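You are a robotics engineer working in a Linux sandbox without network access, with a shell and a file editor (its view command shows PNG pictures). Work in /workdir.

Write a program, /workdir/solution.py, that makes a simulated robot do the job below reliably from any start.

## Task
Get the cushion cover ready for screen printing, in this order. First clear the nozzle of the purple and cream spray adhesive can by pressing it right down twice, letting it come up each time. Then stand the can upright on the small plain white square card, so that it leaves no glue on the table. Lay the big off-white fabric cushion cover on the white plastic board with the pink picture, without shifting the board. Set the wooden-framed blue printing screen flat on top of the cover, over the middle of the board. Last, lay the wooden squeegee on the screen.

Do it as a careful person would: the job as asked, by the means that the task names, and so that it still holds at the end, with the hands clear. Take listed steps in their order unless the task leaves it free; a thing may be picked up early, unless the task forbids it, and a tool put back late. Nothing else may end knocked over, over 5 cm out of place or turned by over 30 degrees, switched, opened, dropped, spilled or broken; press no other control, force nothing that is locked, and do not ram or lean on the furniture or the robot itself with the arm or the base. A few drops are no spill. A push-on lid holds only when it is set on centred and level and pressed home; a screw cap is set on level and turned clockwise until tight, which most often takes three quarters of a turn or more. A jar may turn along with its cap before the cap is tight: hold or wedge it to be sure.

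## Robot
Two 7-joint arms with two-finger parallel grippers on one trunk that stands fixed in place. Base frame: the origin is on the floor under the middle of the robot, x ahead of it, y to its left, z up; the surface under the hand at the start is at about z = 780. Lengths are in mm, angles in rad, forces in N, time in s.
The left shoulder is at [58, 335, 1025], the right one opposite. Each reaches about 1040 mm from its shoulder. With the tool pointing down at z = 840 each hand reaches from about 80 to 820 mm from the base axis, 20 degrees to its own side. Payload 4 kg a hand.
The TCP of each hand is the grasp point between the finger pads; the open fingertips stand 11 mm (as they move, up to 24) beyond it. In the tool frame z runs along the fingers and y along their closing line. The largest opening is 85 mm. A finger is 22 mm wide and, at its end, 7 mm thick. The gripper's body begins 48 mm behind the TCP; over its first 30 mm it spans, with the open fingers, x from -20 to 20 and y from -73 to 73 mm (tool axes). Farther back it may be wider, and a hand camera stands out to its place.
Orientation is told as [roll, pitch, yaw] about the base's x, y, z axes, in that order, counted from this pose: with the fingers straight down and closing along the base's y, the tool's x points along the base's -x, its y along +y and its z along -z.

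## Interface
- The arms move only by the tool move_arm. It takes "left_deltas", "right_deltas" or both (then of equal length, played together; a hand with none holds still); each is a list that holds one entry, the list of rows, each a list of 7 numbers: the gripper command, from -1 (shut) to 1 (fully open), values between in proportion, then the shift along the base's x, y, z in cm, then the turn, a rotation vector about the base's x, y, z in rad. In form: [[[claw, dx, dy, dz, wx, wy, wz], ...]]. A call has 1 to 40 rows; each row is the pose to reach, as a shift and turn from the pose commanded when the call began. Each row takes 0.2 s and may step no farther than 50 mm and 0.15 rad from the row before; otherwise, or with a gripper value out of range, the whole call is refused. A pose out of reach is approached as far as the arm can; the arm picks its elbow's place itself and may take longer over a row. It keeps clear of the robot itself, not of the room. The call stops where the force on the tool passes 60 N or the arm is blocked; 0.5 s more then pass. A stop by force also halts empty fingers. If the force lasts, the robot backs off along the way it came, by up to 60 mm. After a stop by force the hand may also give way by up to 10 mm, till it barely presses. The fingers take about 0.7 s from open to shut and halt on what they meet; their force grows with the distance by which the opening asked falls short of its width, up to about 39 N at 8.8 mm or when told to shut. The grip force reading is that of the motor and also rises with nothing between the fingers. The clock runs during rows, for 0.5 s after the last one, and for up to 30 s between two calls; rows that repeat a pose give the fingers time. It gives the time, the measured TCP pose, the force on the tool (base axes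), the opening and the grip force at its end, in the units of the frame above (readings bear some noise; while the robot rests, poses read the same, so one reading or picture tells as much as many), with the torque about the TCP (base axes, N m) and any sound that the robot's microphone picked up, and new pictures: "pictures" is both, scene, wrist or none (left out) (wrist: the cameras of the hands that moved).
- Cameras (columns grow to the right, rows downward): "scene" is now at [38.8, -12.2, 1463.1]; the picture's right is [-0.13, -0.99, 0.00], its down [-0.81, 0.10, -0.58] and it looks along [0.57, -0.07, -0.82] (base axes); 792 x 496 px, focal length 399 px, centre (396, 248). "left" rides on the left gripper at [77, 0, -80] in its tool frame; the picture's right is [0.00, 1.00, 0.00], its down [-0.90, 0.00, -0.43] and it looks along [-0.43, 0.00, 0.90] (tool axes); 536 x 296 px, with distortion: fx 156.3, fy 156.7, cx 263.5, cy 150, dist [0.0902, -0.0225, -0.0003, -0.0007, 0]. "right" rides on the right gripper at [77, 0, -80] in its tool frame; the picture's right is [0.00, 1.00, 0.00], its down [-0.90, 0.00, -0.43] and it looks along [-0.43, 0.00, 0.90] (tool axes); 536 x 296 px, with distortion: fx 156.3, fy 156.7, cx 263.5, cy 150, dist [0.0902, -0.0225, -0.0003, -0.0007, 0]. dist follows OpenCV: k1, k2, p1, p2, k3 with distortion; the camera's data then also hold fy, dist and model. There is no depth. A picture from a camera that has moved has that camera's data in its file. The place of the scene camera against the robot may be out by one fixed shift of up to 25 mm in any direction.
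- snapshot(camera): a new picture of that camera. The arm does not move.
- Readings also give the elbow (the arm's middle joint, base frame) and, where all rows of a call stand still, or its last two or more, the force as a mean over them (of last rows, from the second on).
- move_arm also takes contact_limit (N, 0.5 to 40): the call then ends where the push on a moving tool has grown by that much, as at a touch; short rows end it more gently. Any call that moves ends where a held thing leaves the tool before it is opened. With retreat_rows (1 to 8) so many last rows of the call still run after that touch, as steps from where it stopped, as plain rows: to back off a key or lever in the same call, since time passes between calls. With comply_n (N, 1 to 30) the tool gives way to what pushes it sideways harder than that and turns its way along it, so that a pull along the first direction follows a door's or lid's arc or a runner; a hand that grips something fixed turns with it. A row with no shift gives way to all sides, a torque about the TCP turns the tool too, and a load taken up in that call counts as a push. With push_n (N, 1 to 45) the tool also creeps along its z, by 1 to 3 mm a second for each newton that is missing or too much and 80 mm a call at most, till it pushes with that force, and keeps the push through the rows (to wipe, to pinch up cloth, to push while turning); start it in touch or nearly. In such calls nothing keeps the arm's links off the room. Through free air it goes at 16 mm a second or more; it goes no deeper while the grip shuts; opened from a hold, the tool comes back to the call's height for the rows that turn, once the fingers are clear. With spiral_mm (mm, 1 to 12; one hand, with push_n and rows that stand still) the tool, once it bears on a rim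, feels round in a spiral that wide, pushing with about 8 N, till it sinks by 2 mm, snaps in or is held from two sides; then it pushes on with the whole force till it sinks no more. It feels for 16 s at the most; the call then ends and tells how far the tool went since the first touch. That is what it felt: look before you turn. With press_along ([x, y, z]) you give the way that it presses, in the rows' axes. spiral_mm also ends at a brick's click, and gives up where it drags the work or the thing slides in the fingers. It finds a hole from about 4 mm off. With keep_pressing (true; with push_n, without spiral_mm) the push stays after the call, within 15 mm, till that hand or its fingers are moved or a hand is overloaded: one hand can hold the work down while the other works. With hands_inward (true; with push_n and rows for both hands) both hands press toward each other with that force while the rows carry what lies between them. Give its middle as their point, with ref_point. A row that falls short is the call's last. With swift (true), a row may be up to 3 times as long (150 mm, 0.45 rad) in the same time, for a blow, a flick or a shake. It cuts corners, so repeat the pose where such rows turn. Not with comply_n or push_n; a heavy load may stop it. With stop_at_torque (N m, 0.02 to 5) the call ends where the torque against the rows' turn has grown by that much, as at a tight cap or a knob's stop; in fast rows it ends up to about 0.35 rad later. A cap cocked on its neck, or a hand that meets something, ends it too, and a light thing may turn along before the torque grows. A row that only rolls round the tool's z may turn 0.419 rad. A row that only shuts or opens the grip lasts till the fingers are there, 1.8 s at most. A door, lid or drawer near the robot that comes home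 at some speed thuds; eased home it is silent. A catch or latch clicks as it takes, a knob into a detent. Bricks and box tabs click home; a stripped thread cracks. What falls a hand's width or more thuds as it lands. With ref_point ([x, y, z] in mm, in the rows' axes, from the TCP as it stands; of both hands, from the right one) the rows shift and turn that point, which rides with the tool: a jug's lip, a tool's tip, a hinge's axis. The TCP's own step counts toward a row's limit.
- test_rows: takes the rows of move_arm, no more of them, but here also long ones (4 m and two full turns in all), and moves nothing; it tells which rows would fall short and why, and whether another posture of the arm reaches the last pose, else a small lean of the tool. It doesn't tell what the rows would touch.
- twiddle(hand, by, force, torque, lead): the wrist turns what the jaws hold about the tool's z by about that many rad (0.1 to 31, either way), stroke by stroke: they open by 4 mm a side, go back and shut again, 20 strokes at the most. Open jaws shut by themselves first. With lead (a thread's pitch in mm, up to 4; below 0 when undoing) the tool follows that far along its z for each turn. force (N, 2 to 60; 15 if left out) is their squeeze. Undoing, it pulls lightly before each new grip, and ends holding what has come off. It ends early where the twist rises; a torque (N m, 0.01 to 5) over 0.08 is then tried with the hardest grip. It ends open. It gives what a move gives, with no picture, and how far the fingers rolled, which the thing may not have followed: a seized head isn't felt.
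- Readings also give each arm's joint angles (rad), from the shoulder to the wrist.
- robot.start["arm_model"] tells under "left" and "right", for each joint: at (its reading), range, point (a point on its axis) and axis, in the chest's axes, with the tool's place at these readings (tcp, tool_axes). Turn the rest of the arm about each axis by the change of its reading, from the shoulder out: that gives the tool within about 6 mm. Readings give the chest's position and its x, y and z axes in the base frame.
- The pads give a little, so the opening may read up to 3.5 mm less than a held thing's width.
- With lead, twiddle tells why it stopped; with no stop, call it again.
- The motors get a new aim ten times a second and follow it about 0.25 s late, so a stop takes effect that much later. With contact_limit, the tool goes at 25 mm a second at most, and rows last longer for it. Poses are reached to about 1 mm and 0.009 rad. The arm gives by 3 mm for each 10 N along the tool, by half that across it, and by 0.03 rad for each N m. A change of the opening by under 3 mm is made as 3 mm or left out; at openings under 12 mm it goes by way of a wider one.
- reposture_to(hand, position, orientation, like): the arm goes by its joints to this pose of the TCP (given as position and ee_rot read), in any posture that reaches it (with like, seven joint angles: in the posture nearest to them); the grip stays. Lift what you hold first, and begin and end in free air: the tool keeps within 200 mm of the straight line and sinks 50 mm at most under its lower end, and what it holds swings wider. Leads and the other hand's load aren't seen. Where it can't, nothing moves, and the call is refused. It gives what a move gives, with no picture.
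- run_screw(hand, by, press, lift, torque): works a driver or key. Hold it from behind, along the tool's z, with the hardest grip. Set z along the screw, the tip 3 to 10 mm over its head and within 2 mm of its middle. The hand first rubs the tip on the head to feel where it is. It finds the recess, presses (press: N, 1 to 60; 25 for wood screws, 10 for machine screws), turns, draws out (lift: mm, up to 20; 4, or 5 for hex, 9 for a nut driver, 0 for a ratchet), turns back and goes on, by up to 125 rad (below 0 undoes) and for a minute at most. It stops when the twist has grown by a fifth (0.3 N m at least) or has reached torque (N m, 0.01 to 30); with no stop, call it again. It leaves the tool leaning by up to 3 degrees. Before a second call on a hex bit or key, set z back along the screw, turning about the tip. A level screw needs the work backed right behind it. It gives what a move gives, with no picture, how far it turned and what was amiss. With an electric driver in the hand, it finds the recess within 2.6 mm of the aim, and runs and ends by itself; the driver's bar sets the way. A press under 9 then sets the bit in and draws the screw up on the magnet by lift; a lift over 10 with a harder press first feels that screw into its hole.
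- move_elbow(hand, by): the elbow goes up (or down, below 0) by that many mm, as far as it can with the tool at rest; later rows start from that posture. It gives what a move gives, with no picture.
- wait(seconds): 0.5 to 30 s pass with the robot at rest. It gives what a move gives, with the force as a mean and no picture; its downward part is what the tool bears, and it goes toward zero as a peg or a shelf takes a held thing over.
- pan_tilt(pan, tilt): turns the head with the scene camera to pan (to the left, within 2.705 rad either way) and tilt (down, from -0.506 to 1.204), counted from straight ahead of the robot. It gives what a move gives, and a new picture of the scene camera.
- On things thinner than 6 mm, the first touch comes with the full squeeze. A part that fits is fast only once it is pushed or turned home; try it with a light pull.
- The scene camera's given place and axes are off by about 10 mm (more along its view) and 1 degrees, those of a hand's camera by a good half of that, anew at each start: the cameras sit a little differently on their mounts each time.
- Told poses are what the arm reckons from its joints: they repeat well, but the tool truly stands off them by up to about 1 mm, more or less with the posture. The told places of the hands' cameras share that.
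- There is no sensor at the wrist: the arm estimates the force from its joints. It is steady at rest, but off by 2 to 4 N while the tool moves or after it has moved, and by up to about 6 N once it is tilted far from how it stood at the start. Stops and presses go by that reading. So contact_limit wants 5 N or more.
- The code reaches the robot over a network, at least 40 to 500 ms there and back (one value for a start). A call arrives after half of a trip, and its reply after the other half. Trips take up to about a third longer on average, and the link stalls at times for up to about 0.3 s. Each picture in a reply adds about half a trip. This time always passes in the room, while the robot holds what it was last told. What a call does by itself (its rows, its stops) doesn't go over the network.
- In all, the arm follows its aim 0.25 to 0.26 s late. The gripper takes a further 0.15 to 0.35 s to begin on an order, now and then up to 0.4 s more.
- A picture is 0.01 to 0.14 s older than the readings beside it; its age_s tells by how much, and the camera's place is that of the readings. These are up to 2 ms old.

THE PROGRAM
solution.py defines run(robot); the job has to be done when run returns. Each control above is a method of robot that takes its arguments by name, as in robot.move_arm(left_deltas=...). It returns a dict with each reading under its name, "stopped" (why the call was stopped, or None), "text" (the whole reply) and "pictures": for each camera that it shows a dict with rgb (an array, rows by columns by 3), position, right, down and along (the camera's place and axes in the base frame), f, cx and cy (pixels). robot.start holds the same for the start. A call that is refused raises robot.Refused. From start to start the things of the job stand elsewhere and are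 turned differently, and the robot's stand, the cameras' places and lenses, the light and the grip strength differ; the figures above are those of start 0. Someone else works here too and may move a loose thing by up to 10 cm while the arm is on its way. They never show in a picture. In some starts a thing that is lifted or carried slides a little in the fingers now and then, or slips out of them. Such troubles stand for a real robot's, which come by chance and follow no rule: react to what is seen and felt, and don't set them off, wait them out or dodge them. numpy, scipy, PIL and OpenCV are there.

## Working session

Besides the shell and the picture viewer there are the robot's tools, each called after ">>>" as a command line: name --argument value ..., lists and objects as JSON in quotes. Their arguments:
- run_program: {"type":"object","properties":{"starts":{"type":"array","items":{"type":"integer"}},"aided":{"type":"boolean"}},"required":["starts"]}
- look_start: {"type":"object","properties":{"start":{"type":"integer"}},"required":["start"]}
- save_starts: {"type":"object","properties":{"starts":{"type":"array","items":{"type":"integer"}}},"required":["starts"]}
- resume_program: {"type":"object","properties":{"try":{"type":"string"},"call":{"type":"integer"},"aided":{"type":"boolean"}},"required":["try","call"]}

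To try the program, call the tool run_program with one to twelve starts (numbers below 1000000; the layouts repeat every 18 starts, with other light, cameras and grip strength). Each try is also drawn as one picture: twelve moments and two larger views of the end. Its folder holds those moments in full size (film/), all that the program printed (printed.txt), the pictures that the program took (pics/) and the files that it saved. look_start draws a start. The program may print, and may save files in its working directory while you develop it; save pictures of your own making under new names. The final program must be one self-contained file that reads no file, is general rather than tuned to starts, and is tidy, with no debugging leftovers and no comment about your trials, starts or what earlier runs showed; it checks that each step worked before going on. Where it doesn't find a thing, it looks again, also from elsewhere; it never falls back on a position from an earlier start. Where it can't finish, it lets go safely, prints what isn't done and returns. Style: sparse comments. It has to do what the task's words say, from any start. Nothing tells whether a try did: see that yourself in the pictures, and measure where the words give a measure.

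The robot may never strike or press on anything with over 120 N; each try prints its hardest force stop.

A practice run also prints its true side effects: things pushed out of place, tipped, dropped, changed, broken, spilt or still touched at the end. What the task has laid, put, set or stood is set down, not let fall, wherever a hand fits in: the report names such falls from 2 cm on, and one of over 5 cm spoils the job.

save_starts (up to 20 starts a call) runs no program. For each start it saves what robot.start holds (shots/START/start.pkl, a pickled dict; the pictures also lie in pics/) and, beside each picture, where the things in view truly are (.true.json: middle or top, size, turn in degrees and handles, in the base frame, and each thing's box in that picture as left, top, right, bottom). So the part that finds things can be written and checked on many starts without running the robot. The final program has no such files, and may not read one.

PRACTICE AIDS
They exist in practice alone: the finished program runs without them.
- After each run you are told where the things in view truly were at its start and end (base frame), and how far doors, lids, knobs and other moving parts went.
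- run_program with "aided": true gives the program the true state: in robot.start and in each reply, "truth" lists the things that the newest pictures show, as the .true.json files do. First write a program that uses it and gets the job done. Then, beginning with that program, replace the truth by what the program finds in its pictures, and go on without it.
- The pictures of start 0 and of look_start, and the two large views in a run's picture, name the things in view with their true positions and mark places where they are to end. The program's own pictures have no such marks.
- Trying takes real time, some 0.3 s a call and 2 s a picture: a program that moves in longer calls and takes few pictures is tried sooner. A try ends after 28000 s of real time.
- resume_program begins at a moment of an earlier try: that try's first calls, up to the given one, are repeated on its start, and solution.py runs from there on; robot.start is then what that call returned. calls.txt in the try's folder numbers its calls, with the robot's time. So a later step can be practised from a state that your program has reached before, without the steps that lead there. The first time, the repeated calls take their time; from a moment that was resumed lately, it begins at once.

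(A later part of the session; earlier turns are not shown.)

View /workdir/runs/011_start16/film.png

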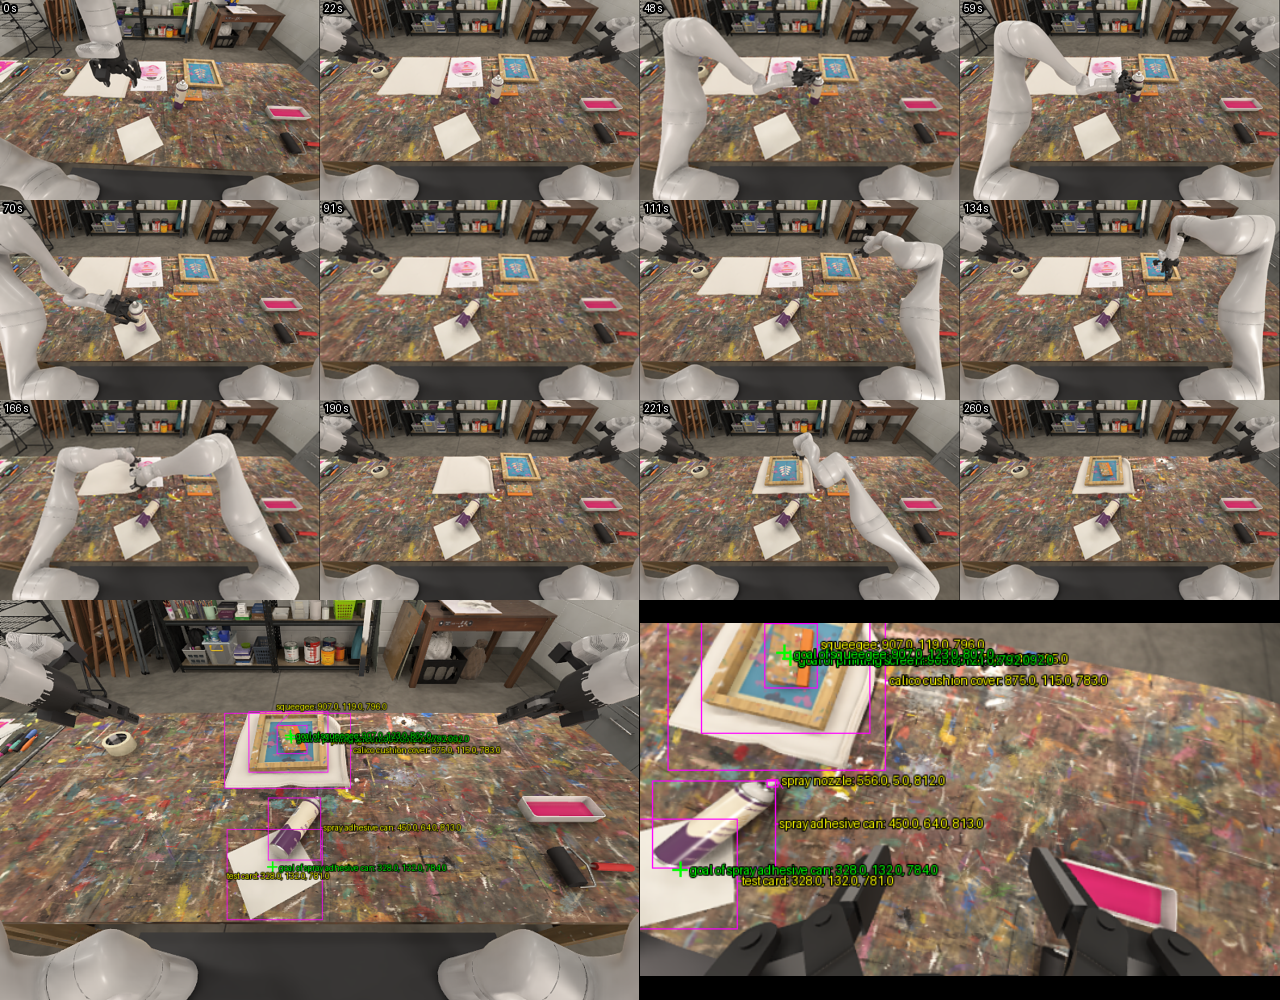

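```bash
cd /workdir && ls && cat runs/011_start16/trace.txt | head -150
```

```text
__pycache__
dev
mk.sh
mkd.sh
mont.py
pics
runs
shots
solution.py
src
start0
tab.py
view
13   swing r[ 520. -330. 1100.] F[ 1. -1.  0.] w85.2 el1424 dq0.02 
17   swing l[ 520.  331. 1100.] F[-0. -1.  1.] w85.2 el1424 dq0.02 
20   swing l[ 520.  451. 1150.] F[ 0. -0. -2.] w85.2 el1445 dq0.10 
22   swing r[ 520. -450. 1150.] F[ 0.  1. -1.] w85.2 el1445 dq0.07 
22 calibrate  -> 1189 4s
22 search_can  -> (0.80 (565,-105,0)) 
22 spot can -> (561,-106,0) 
22 search  -> (0.53 (903,119,0)) 
22 spot board -> (904,122,2) 
22 search  -> (0.94 (866,522,0)) 
22 spot cover -> (867,519,-0) 
22 search  -> (0.97 (328,132,30)) 
22 spot card -> (328,133,29) 
22 search  -> (0.68 (949,-325,0)) 
22 spot screen -> (946,-325,-2) 
22 search  -> (0.66 (660,-196,270)) 
22 spot squeegee -> (661,-193,270) 
22 plan_press  -> (left -1.32) 
37   swing l[534.   0. 940.] F[ 1. -4. -0.] w85.2 el1310 dq0.04 
37 search_can  -> (0.67 (566,-111,0)) 
37 spot can -> (560,-106,0) 
41   play 10 l[ 558. -100. 1044.] F[ 1. -3.  0.] w0.0 el1319 err 1   g24
41 search_can  -> (0.77 (565,-106,0)) 
41 spot can -> (561,-106,0) 
44   play 12 l[ 559. -100. 1027.] F[ 3. -3.  5.] w0.0 el1304 err 29 STOP stopped in row 11 (left hand): the force on the tool changed by as muc click g20
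46   play 3 l[ 558.  -99. 1041.] F[ 2. -4. -0.] w0.0 el1322 err 4   g24
48   play 11 l[ 558. -100. 1026.] F[ 3. -2.  4.] w0.0 el1306 err 29 STOP stopped in row 9 (left hand): the force on the tool changed by as much click g20
49   play 3 l[ 558. -100. 1041.] F[ 4. -3. -1.] w0.0 el1320 err 3   g25
52   play 8 l[533.   0. 940.] F[ 1. -3.  1.] w85.2 el1308 err 1   g0
52 plan_stand  -> (left -1.32 (0.00 0.00 0.00) -1.84) 
52   play 1 l[533.   0. 940.] F[ 0. -3.  0.] w85.2 el1310 err 0   g0
52 search_can  -> (0.67 (566,-112,0)) 
52 spot can -> (560,-106,0) 
55   play 6 l[ 561. -107.  920.] F[ 3. -3. -0.] w85.2 el1278 err 1   g0
57   play 3 l[ 561. -107.  921.] F[ 3. -3. -1.] w64.8 el1278 err 1   g29
58   play 3 l[ 561. -107.  948.] F[ 2. -2. -4.] w64.8 el1298 err 0   g29
58 search  -> (0.97 (328,133,30)) 
58 spot card -> (328,133,29) 
63   play 13 l[439.  19. 948.] F[ 4. -3. -6.] w64.8 el1319 err 0   g30
63 search  -> (0.90 (328,133,30)) 
63 spot card -> (328,133,29) 
65   play 4 l[410.  47. 948.] F[ 3. -2. -4.] w64.8 el1321 err 1   g29
65 search  -> (0.86 (328,133,30)) 
65 spot card -> (328,133,29) 
67   play 4 l[383.  77. 947.] F[ 3. -4. -3.] w64.8 el1322 err 1   g30
67 search  -> (0.85 (328,133,30)) 
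67 spot card -> (328,133,29) 
70   play 4 l[354. 105. 948.] F[ 1. -3. -4.] w64.8 el1323 err 1   g29
70 search  -> (0.84 (328,133,30)) 
70 spot card -> (328,133,30) 
72   play 4 l[328. 133. 948.] F[ 0. -3. -5.] w64.8 el1324 err 1   g29
72 search  -> (0.82 (328,133,30)) 
72 spot card -> (328,132,29) 
75   play 7 l[328. 132. 922.] F[ 1. -4. -2.] w64.8 el1301 err 5 STOP stopped in row 7 (left hand): the force on the tool changed by as much  g29
75 lower left 917.00 -> True 
77   play 3 l[328. 132. 922.] F[ 1. -4.  0.] w84.9 el1301 err 0   g0
78   play 5 l[357. 239. 950.] F[ 1. -3.  0.] w84.9 el1309 err 0   g0
78 search_can  -> (0.62 (333,128,0)) 
78 spot can -> (329,133,0) 
78 search  -> (0.88 (328,132,30)) 
78 spot card -> (328,133,29) 
78 plan_move  -> ((right (0 -135) 0.00 0.80) (961,-351,-2)) 
91   swing l[ 520.  450. 1150.] F[-0. -2.  1.] w84.9 el1445 dq0.05 
95   swing r[ 931. -459.  920.] F[-2.  0. -1.] w85.2 el1238 dq0.02 
95 search  -> (0.66 (946,-325,0)) 
95 spot screen -> (946,-327,-2) 
95 reachable  -> True 
98   play 5 r[ 930. -463.  842.] F[0. 1. 1.] w54.2 el1203 err 1   g0
100   play 8 r[ 930. -462.  805.] F[-2.  1.  0.] w53.9 el1182 err 1   g0
100 lower right 805.86 -> True 
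102   play 3 r[ 930. -462.  806.] F[-2.  1.  0.] w27.9 el1182 err 1   g30
104   play 6 r[ 930. -463.  844.] F[-0.  3. -4.] w27.9 el1204 err 1   g30
104 droop  -> 0.01 
105   play 3 r[ 946. -485.  843.] F[-1.  2. -4.] w27.9 el1182 err 1   g30
105 droop  -> 0.01 
108   play 8 r[ 946. -485.  806.] F[-0. -0. -2.] w27.9 el1160 err 1   g30
108 lower right 805.86 -> True 
109   play 3 r[ 946. -485.  806.] F[-1.  0.  0.] w54.9 el1160 err 1   g0
111   play 5 r[ 946. -485.  921.] F[-2.  1.  2.] w54.9 el1216 err 1   g0
111 search  -> (0.67 (966,-348,0)) 
111 spot screen -> (963,-350,-3) 
111 plan_move  -> ((right (0 10) 3.14 0.00) (661,-298,270)) 
117   swing r[ 671. -193.  922.] F[ 1. -0. -1.] w54.9 el1299 dq0.02 
117 search  -> (0.65 (661,-193,270)) 
117 spot squeegee -> (661,-195,270) 
117 reachable  -> True 
120   play 5 r[ 671. -196.  842.] F[ 0. -2.  2.] w85.2 el1276 err 1   g0
122   play 7 r[ 671. -196.  807.] F[-1. -1.  3.] w85.2 el1262 err 0   g0
122 lower right 807.11 -> True 
124   play 3 r[ 671. -196.  807.] F[-1.  0.  3.] w68.8 el1262 err 0   g30
126   play 6 r[ 672. -194.  845.] F[-1. -1. -1.] w68.8 el1277 err 1   g29
128   play 7 r[ 670. -298.  845.] F[ 0. -1.  1.] w68.8 el1289 err 0   g29
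130   play 8 r[ 670. -299.  808.] F[-0.  1. -1.] w68.8 el1274 err 1   g30
130 lower right 807.11 -> True 
132   play 3 r[ 670. -299.  808.] F[-1.  1.  0.] w85.2 el1274 err 0   g0
134   play 5 r[ 670. -299.  922.] F[-0.  0.  2.] w85.2 el1312 err 0   g0
134 search  -> (0.71 (661,-295,270)) 
134 spot squeegee -> (660,-297,269) 
138   swing r[ 520. -450. 1150.] F[ 1. -0. -1.] w85.2 el1445 dq0.12 
138 search  -> (0.93 (867,519,0)) 
138 spot cover -> (867,518,-0) 
138 plan_drag  -> ({l:((left [957. 328.   0.] [ 0. -1.  0.] 51.00 0.01 0.72) [-1. -1.  0.]) r:((right [661. 317.   0.] [ 1. -1.  0.] 59.00 0.79 0.90) [ 0. -0.  0.])} ) 9s
151   swing l[943. 302. 918.] F[-1.  1. -2.] w84.9 el1219 dq0.01 
156   swing r[672. 286. 916.] F[ 0.  1. -2.] w85.2 el1259 dq0.06 
156 search  -> (0.68 (867,518,0)) 
156 spot cover -> (866,518,-0) 
156 search  -> (0.44 (904,122,0)) 
156 search  -> (0.44 (903,119,0)) 
156 spot board -> None 
159   play 4 l[943. 303. 833.] F[-1. -2.  1.] w50.8 el1185 r[671. 285. 830.] F[ 1. -0. -2.] w59.2 el1215 err 0 1   g0
160   play 3 l[943. 303. 808.] F[-1.  1. -1.] w50.8 el1173 r[673. 285. 806.] F[-1. -1. -0.] w59.2 el1198 err 1 1   g0
163   play 11 l[942. 326. 807.] F[-3. -2.  6.] w4.0 el1174 r[652. 303. 804.] F[3. 1. 4.] w3.1 el1198 err 3 5   g9
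163 pinch_up  -> True 
164   play 3 l[939. 331. 842.] F[-3. -2. -1.] w4.0 el1194 r[645. 304. 840.] F[ 4.  3. -2.] w2.5 el1224 err 9 9   g8
166   play 6 l[947. 195. 842.] F[-3.  0. -2.] w3.7 el1188 r[656. 167. 843.] F[ 5.  2. -3.] w2.5 el1279 err 9 8   g8
168   play 6 l[951.  58. 841.] F[-3. -1.  0.] w3.7 el1152 r[665.  31. 845.] F[ 4.  2. -0.] w2.5 el1307 err 8 8   g8
169   play 5 l[949. -56. 838.] F[-3. -1. -1.] w4.0 el1092 r[666. -82. 845.] F[ 4.  1. -0.] w2.5 el1319 err 9 8   g8
169 draw_cover  -> 1.00 
171   play 4 l[946. -57. 808.] F[-3. -2.  1.] w4.0 el1069 r[663. -81. 810.] F[5. 2. 0.] w2.8 el1304 err 8 7   g8
174   play 8 l[948. -54. 881.] F[ 3. -2.  1.] w29.4 el1127 r[ 686. -106.  879.] F[-1. -0.  0.] w29.4 el1322 err 6 10   g0
178   play 10 l[946. 234. 889.] F[ 1. -1.  0.] w29.4 el1214 r[653. 206. 887.] F[-0.  1. -4.] w29.4 el1288 err 6 9   g0
182   swing l[ 520.  450. 1150.] F[ 0. -1.  1.] w29.4 el1445 dq0.01 
184   play 3 l[ 520.  450. 1150.] F[ 0. -1.  1.] w85.2 el1445 err 0   g0
188   swing r[ 520. -450. 1150.] F[-0.  2. -1.] w29.4 el1445 dq0.09 
190   play 3 r[ 520. -450. 1150.] F[-0.  1. -1.] w84.9 el1445 err 0   g0
190 search  -> (0.89 (882,121,0)) 
190 spot cover -> (879,123,1) 
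190 plan_move  -> ((right (0 -135) 0.00 0.80) (904,122,2)) 
195   swing r[ 946. -484.  920.] F[-0.  1.  2.] w84.9 el1215 dq0.02 
195 search  -> (0.68 (963,-350,0)) 
195 spot screen -> (963,-350,-2) 
195 reachable  -> True 
198   play 5 r[ 948. -485.  842.] F[-0.  2.  0.] w53.9 el1178 err 1   g0
200   play 8 r[ 948. -484.  806.] F[0. 1. 2.] w53.9 el1158 err 0   g0
200 lower right 805.86 -> True 
202   play 3 r[ 948. -485.  806.] F[1. 1. 1.] w27.9 el1158 err 0   g30
204   play 6 r[ 948. -485.  843.] F[-1.  1. -3.] w27.9 el1179 err 1   g30
204 droop  -> 0.01 
206   play 7 r[ 935. -368.  844.] F[ 0.  1. -4.] w27.9 el1210 err 1   g30
206 droop  -> 0.01 
208   play 7 r[ 924. -248.  844.] F[-1.  1. -4.] w27.9 el1215 err 1   g30
208 droop  -> 0.01 
211   play 7 r[ 912. -131.  844.] F[-0.  2. -5.] w27.9 el1196 err 1   g29
211 droop  -> 0.01 
214   play 7 r[900. -14. 841.] F[-1.  0. -4.] w27.9 el1151 err 3   g30
214 droop  -> 0.00 
216   play 7 r[901. -14. 812.] F[-1.  1. -3.] w27.9 el1136 err 2   g30
216 lower right 810.86 -> True 
219   play 3 r[900. -14. 813.] F[-0.  1. -2.] w54.9 el1135 err 1   g0
221   play 5 r[900. -13. 929.] F[1. 2. 1.] w54.9 el1189 err 1   g0
```

```bash
cd /workdir && cat src/a_head.py src/b_arm.py src/c_motion.py
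```

```text
"""Get a cushion cover ready for screen printing. Lengths in mm, angles in rad, base frame."""
import itertools
from collections import namedtuple

import cv2
import numpy as np
from scipy import ndimage
from scipy.optimize import least_squares
from scipy.spatial.transform import Rotation

HANDS = ("left", "right")
OTHER = {"left": "right", "right": "left"}
SIDE = {"left": 1, "right": -1}
UP = np.array([0.0, 0.0, 1.0])
TABLE = 780.0
OPEN = 85.0

CAN_RADIUS, NOZZLE_TOP = 32.5, TABLE + 236
BAR = 30.0
SIZE = {"card": (210, 210), "board": (408, 287), "cover": (487, 470), "screen": (380, 300), "squeegee": (180, 92)}


class Stuck(Exception):
    """A step cannot be carried out."""


# ---------------------------------------------------------------- geometry

def norm(v):
    return float(np.linalg.norm(v))


def unit(v):
    return np.asarray(v, float) / norm(v)


def way(angle):
    return np.array([np.cos(angle), np.sin(angle), 0.0])


def heading(v):
    return float(np.arctan2(v[1], v[0]))


def wrap(angle, period=2 * np.pi):
    return (angle + period / 2) % period - period / 2


def at(p, z=0.0):
    return np.array([p[0], p[1], z], float)


def cross(a, b):
    return np.array([a[1] * b[2] - a[2] * b[1], a[2] * b[0] - a[0] * b[2], a[0] * b[1] - a[1] * b[0]])


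def rotation(vector):
    return cv2.Rodrigues(np.asarray(vector, float))[0]


def turn_between(a, b):
    return Rotation.from_matrix(b @ a.T).as_rotvec()


def rz(a):
    c, s = np.cos(a), np.sin(a)
    return np.array([[c, -s, 0], [s, c, 0], [0, 0, 1]])


def ry(a):
    c, s = np.cos(a), np.sin(a)
    return np.array([[c, 0, s], [0, 1, 0], [-s, 0, c]])


def tool(twist, lean=0.0, toward=None):
    """Tool axes: fingers down with the camera toward `twist`, then leaned to point `toward`."""
    axis = cross(way(twist if toward is None else toward), UP)
    return rotation(lean * axis) @ rz(twist) @ np.diag([1.0, -1.0, -1.0])


def swing_twist(R):
    axis = cross(-UP, R[:, 2])
    swing = axis / (norm(axis) + 1e-12) * np.arctan2(norm(axis), -R[2, 2])
    return swing, heading((rotation(-swing) @ R)[:, 0])


def tip_length(jaw):
    """How far the fingertips stand beyond the TCP at this opening."""
    return 24 - 57.15 * (0.995 - np.sqrt(1 - (jaw / 114.3 - 0.103) ** 2))


# ---------------------------------------------------------------- arm model

SHOULDER = {hand: np.array([60.0, 332.0 * SIDE[hand], 1025.0]) for hand in HANDS}
UPPER_ARM, FOREARM, WRIST = 420.8, 314.4, 309.5
JOINT_LIMIT = np.array([3.0, 2.15, 3.0, 2.47, 3.0, 2.0, 3.0])
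JOINT_SIGN = {"left": np.array([-1, 1, 1, 1, 1, 1, 1]), "right": np.array([1, 1, -1, 1, -1, 1, -1])}
FLANGE = np.diag([-1.0, -1.0, 1.0])
BASE_POSE = np.diag([-1.0, 1.0, -1.0])
HAND_BALLS = np.array([[0, 0, -309, 50], [0, 0, -255, 47], [0, 0, -200, 47], [0, 0, -150, 47], [0, 0, -105, 40],
                       [58, 25, -170, 25], [58, -25, -170, 25], [80, 0, -92, 30],
                       [0, 42, -68, 26], [0, -42, -68, 26]], float)
MAST = np.array([[-50, 0, z, 70] for z in range(900, 1400, 100)] + [[0, 0, 1470, 100]], float)


def ball_line(a, b, count, radius):
    return np.column_stack([a + np.outer(np.arange(count) / (count - 1), b - a), np.full(count, radius)])


def forward(hand, q):
    """Elbow, TCP and tool axes at the joint angles q."""
    a = np.asarray(q) * JOINT_SIGN[hand]
    R = rz(a[0]) @ ry(a[1]) @ rz(a[2])
    elbow = SHOULDER[hand] + UPPER_ARM * R[:, 2]
    R = R @ ry(a[3])
    wrist = elbow + FOREARM * R[:, 2]
    R = R @ rz(a[4]) @ ry(a[5]) @ rz(a[6]) @ FLANGE
    return elbow, wrist + WRIST * R[:, 2], R


def zyz(M, sign):
    return [np.arctan2(sign * M[1, 2], sign * M[0, 2]), sign * np.arccos(np.clip(M[2, 2], -1, 1)),
            np.arctan2(sign * M[2, 1], -sign * M[2, 0])]


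def inverse(hand, p, R, swivel=0.0, like=None):
    """Joint angles with the elbow up, swung outward by `swivel`; None where the pose is out of reach."""
    d = p - WRIST * R[:, 2] - SHOULDER[hand]
    r = norm(d)
    if not 250 < r < 726:
        return None
    u = d / r
    up = unit(UP - u[2] * u)
    out = np.cos(swivel) * up + np.sin(swivel) * SIDE[hand] * cross(up, u)
    along = (UPPER_ARM ** 2 - FOREARM ** 2 + r * r) / (2 * r)
    upper = (along * u + np.sqrt(UPPER_ARM ** 2 - along ** 2) * out) / UPPER_ARM
    fore = (d - UPPER_ARM * upper) / FOREARM
    hinge = unit(cross(upper, fore))
    W = np.array([cross(hinge, fore), hinge, fore]) @ R @ FLANGE
    roll = 0.0 if like is None else like[4] * JOINT_SIGN[hand][4]
    a = np.array(zyz(np.array([cross(hinge, upper), hinge, upper]).T, 1) + [np.arccos(upper @ fore)]
                 + zyz(W, 1 if W[:, 2] @ way(roll) > 0 else -1))
    return a * JOINT_SIGN[hand] if (np.abs(a) < JOINT_LIMIT).all() else None


def arm_balls(hand, elbow, p, R, jaw):
    """Spheres (x, y, z, r) round the upper arm, forearm, hand and, last, the four of the fingers."""
    fingers = [[0, s * (jaw / 2 + y), z, r] for y, z, r in ((14, -28, 18), (4, 6, 12)) for s in (-1, 1)]
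    own = np.vstack([HAND_BALLS, fingers])
    return np.vstack([ball_line(SHOULDER[hand], elbow, 8, 55)[1:], ball_line(elbow, p - WRIST * R[:, 2], 7, 48)[1:-1],
                      np.column_stack([own[:, :3] @ R.T + p, own[:, 3]])])


def body(hand, q, jaw=OPEN):
    return arm_balls(hand, *forward(hand, q), jaw)


def column(hand):
    return ball_line(SHOULDER[hand] - 260 * UP, SHOULDER[hand], 6, 50)


def gap(a, b):
    if not len(a) or not len(b):
        return np.inf
    return float((np.linalg.norm(a[:, None, :3] - b[None, :, :3], axis=2) - a[:, None, 3] - b[None, :, 3]).min())


def own_gap(hand, balls):
    """Clearance of an arm from the robot's fixed parts."""
    return min(gap(balls, np.vstack([MAST, column(OTHER[hand])])), gap(balls[10:], column(hand)))


def headroom(balls):
    """Clearance of an arm, but for its fingers, from the table."""
    return float((balls[:-4, 2] - balls[:-4, 3]).min() - TABLE)


def strain(q):
    """A cost that grows near a stretched or folded elbow and near the wrist's limits."""
    return (4 * max(0.0, 0.6 - q[3]) + 4 * max(0.0, q[3] - 2.2) + 3 * max(0.0, abs(q[5]) - 1.7)
            + 1.5 * max(0.0, abs(q[6]) - 2.0) + 0.1 * abs(q[6]))


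def effort(hand, poses, jaw, obstacles, reach=990.0):
    """The cost of following these poses (infinite if it cannot be done), and the arm's spheres at each."""
    worst, q, bodies = 0.0, None, []
    for p, R in poses:
        last, q = q, inverse(hand, p, R, like=q)
        if q is None:
            return np.inf, []
        bodies.append(body(hand, q, jaw))
        room = min(own_gap(hand, bodies[-1]), gap(bodies[-1], obstacles), headroom(bodies[-1]) + 25)
        if room < 12:
            return np.inf, []
        whirl = 0.0 if last is None else max(0.0, abs(q[4] - last[4]) - 0.5)
        worst = max(worst, strain(q) + whirl + max(0.0, 45 - room) / 20 + max(0.0, norm(at(p - SHOULDER[hand])) - reach) / 10)
    return worst, bodies


def turns_smoothly(hand, poses):
    q = None
    for p, R in poses:
        last, q = q, inverse(hand, p, R, like=q)
        if q is None or last is not None and abs(q[6] - last[6]) > 2:
            return False
    return True


def blend(hand, a, b, s):
    """The pose a fraction s of the way from a to b, twisting the way that the wrist allows."""
    (swing_a, twist_a), (swing_b, twist_b) = swing_twist(a[1]), swing_twist(b[1])
    out_a, out_b = (heading(p - WRIST * R[:, 2] - SHOULDER[hand]) for p, R in (a[:2], b[:2]))
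    twist_a, twist_b = out_a + wrap(twist_a - out_a), out_b + wrap(twist_b - out_b)
    if abs(wrap(twist_b - twist_a)) < 1.0:
        twist_b = twist_a + wrap(twist_b - twist_a)
    return a[0] + s * (b[0] - a[0]), rotation(swing_a + s * (swing_b - swing_a)) @ tool(twist_a + s * (twist_b - twist_a))


# ---------------------------------------------------------------- motion

class Arms:
    """Moves the arms. A goal is (position, axes, opening); None or a missing entry keeps what is."""

    def __init__(self, robot):
        self.robot = robot
        self.now = robot.start
        self.aim = {hand: self.pose(hand) for hand in HANDS}
        self.jaw = {hand: OPEN if self.width(hand) > 80 else 0.0 for hand in HANDS}
        self.obstacles = np.zeros((0, 4))

    def pose(self, hand):
        R = Rotation.from_euler("xyz", self.now[hand + "_ee_rot"]).as_matrix() @ BASE_POSE
        return np.array(self.now[hand + "_position"], float), R

    def joints(self, hand):
        return np.array(self.now[hand + "_joint angles"], float)

    def width(self, hand):
        return self.now[hand + "_width"]

    def force(self, hand):
        return np.array(self.now.get(hand + "_mean force") or self.now[hand + "_contact_force"], float)

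    def heard(self):
        return str(self.now.get("heard", ""))

    def balls(self, hand):
        return arm_balls(hand, np.array(self.now[hand + "_elbow"], float), *self.pose(hand), self.width(hand))

    def whole(self):
        return np.vstack([self.balls(hand) for hand in HANDS] + [column(hand) for hand in HANDS])

    def path(self, goals, step=45.0, turn=0.14, hold=0):
        """Rows (position, axes, opening) through each hand's list of goals, the hands in step."""
        goals = {hand: g if isinstance(g, list) else [g] for hand, g in goals.items()}
        rows = {hand: [] for hand in goals}
        here = {hand: (*self.aim[hand], self.jaw[hand]) for hand in goals}
        for k in range(max(map(len, goals.values()))):
            there, count = {}, 1
            for hand, g in goals.items():
                given = tuple(g[min(k, len(g) - 1)]) + (None, None)
                there[hand] = tuple(old if new is None else new for old, new in zip(here[hand], given))
                axes = [blend(hand, here[hand], there[hand], s)[1] for s in np.linspace(0, 1, 5)]
                angle = 4 * max(norm(turn_between(a, b)) for a, b in zip(axes, axes[1:]))
                count = max(count, int(np.ceil(max(norm(there[hand][0] - here[hand][0]) / step, angle / turn))))
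            for hand in goals:
                rows[hand] += [(*blend(hand, here[hand], there[hand], i / count), there[hand][2])
                               for i in range(1, count + 1)]
            here = there
        return {hand: r + r[-1:] * hold for hand, r in rows.items()}

    def deltas(self, rows):
        def row(hand, p, R, jaw):
            p0, R0 = self.aim[hand]
            return [float(x) for x in (2 * jaw / OPEN - 1, *(p - p0) / 10, *turn_between(R0, R))]
        return {hand + "_deltas": [[row(hand, *r) for r in rs]] for hand, rs in rows.items()}

    def reachable(self, rows):
        every = len(next(iter(rows.values()))) // 40 + 1
        reply = self.robot.test_rows(**self.deltas({hand: r[::-every][::-1] for hand, r in rows.items()}))
        return "fall short" not in reply["text"]

    def play(self, rows, **options):
        """Runs the rows; False if they were stopped or fell short."""
        for first in range(0, len(next(iter(rows.values()))), 40):
            part = {hand: r[first:first + 40] for hand, r in rows.items()}
            self.now = self.robot.move_arm(**self.deltas(part), **options)
            done = not self.now["stopped"] and "out of reach" not in self.now["text"]
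            for hand, r in part.items():
                self.jaw[hand] = r[-1][2]
                loaded = done and "push_n" not in options and norm(self.pose(hand)[0] - r[-1][0]) > 4
                self.aim[hand] = r[-1][:2] if loaded else self.pose(hand)
            if not done:
                return False
        return True

    def move(self, goals, step=45.0, turn=0.14, hold=0, **options):
        return self.play(self.path(goals, step, turn, hold), **options)

    def must(self, goals, **options):
        if not self.move(goals, **options):
            raise Stuck("the arm could not follow its path")

    def grip(self, hand, jaw):
        self.move({hand: (None, None, jaw)}, hold=2)

    def shift(self, hand, by, **options):
        return self.move({hand: (self.aim[hand][0] + by,)}, **options)

    def lower(self, hand, z):
        """Sets what the hand holds down, the TCP going to height z at the most; False if it bears earlier."""
        for limit in (8, 12, 16):
            before = self.pose(hand)[0][2]
            self.move({hand: (at(self.aim[hand][0], z),)}, step=5, contact_limit=limit)
            now = self.pose(hand)[0][2]
            if now < z + 7 or before - now < 2:
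                break
        return now < z + 7

    def clearance(self, hand, q):
        balls = body(hand, q, self.jaw[hand])
        return min(own_gap(hand, balls), gap(balls, self.obstacles), headroom(balls) - 25,
                   (balls[-4:, 2] - balls[-4:, 3]).min() - TABLE - 20, gap(balls, self.balls(OTHER[hand])))

    def posture(self, hand, p, R):
        options = [(swivel, inverse(hand, p, R, swivel)) for swivel in (0, 0.3, -0.3, 0.6, 0.9)]
        options = [(abs(swivel) + strain(q) + max(0, 40 - self.clearance(hand, q)) / 15, k, q)
                   for k, (swivel, q) in enumerate(options) if q is not None]
        return min(options)[2] if options else None

    def swing_to(self, hand, q):
        _, p, R = forward(hand, q)
        self.swing(hand, p, R, q)

    def swing(self, hand, p, R, q):
        angles = Rotation.from_matrix(R @ BASE_POSE).as_euler("xyz")
        self.now = self.robot.reposture_to(hand=hand, position=p.tolist(), orientation=angles.tolist(), like=q.tolist())
        self.aim[hand] = self.pose(hand)
        if self.now["stopped"]:
            raise Stuck("the arm met something on its way")

    def routes(self, hand, goal):
        """Lists of postures that lead to the goal posture, the clear and short ones first."""
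        def raised(q):
            _, p, R = forward(hand, q)
            found = (inverse(hand, at(p, max(p[2] + 40, z)) - back * unit(at(p - SHOULDER[hand])), R)
                     for z in (NOZZLE_TOP + 90, TABLE + 200) for back in (0, 60, 120))
            return [v for v in found if v is not None][:1]

        def rating(route):
            qs = [start] + route
            ends = min(self.clearance(hand, start), self.clearance(hand, goal))
            least = min(self.clearance(hand, a + s * (b - a)) for a, b in zip(qs, qs[1:]) for s in np.linspace(0, 1, 14))
            return max(0.0, min(45.0, ends - 3) - least) + 0.1 * len(route)

        start, rest = self.joints(hand), [inverse(hand, *rest_pose(hand))]
        vias = ([], raised(goal), raised(start), raised(start) + raised(goal), rest,
                raised(start) + rest + raised(goal))
        return sorted((via + [goal] for via in vias), key=rating)

    def travel(self, hand, p, R):
        """Takes an empty hand through free air to a pose, in a posture with the elbow up."""
        goal = self.posture(hand, p, R)
        if goal is None:
            raise Stuck("a pose is out of reach")
        if np.abs(goal - self.joints(hand)).max() < 0.25 and self.move({hand: (p, R)}):
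            return
        for attempt in range(4):
            try:
                for q in self.routes(hand, goal)[attempt][:-1]:
                    self.swing_to(hand, q)
                return self.swing(hand, p, R, goal)
            except self.robot.Refused:
                continue
        self.must({hand: [(at(self.aim[hand][0], max(self.aim[hand][0][2], p[2])),), (p, R)]})

    def rest(self, *hands):
        for hand in hands or HANDS:
            p, R = rest_pose(hand)
            if norm(self.pose(hand)[0] - p) > 10 or norm(turn_between(self.pose(hand)[1], R)) > 0.1:
                self.travel(hand, p, R)
            if self.jaw[hand] != OPEN:
                self.grip(hand, OPEN)


def rest_pose(hand):
    """High and to the side, with the hand's camera overlooking the table."""
    return np.array([520.0, 450.0 * SIDE[hand], 1150.0]), tool(-0.25 * SIDE[hand], 0.65)



def resting(hand):
    return body(hand, inverse(hand, *rest_pose(hand)))
```

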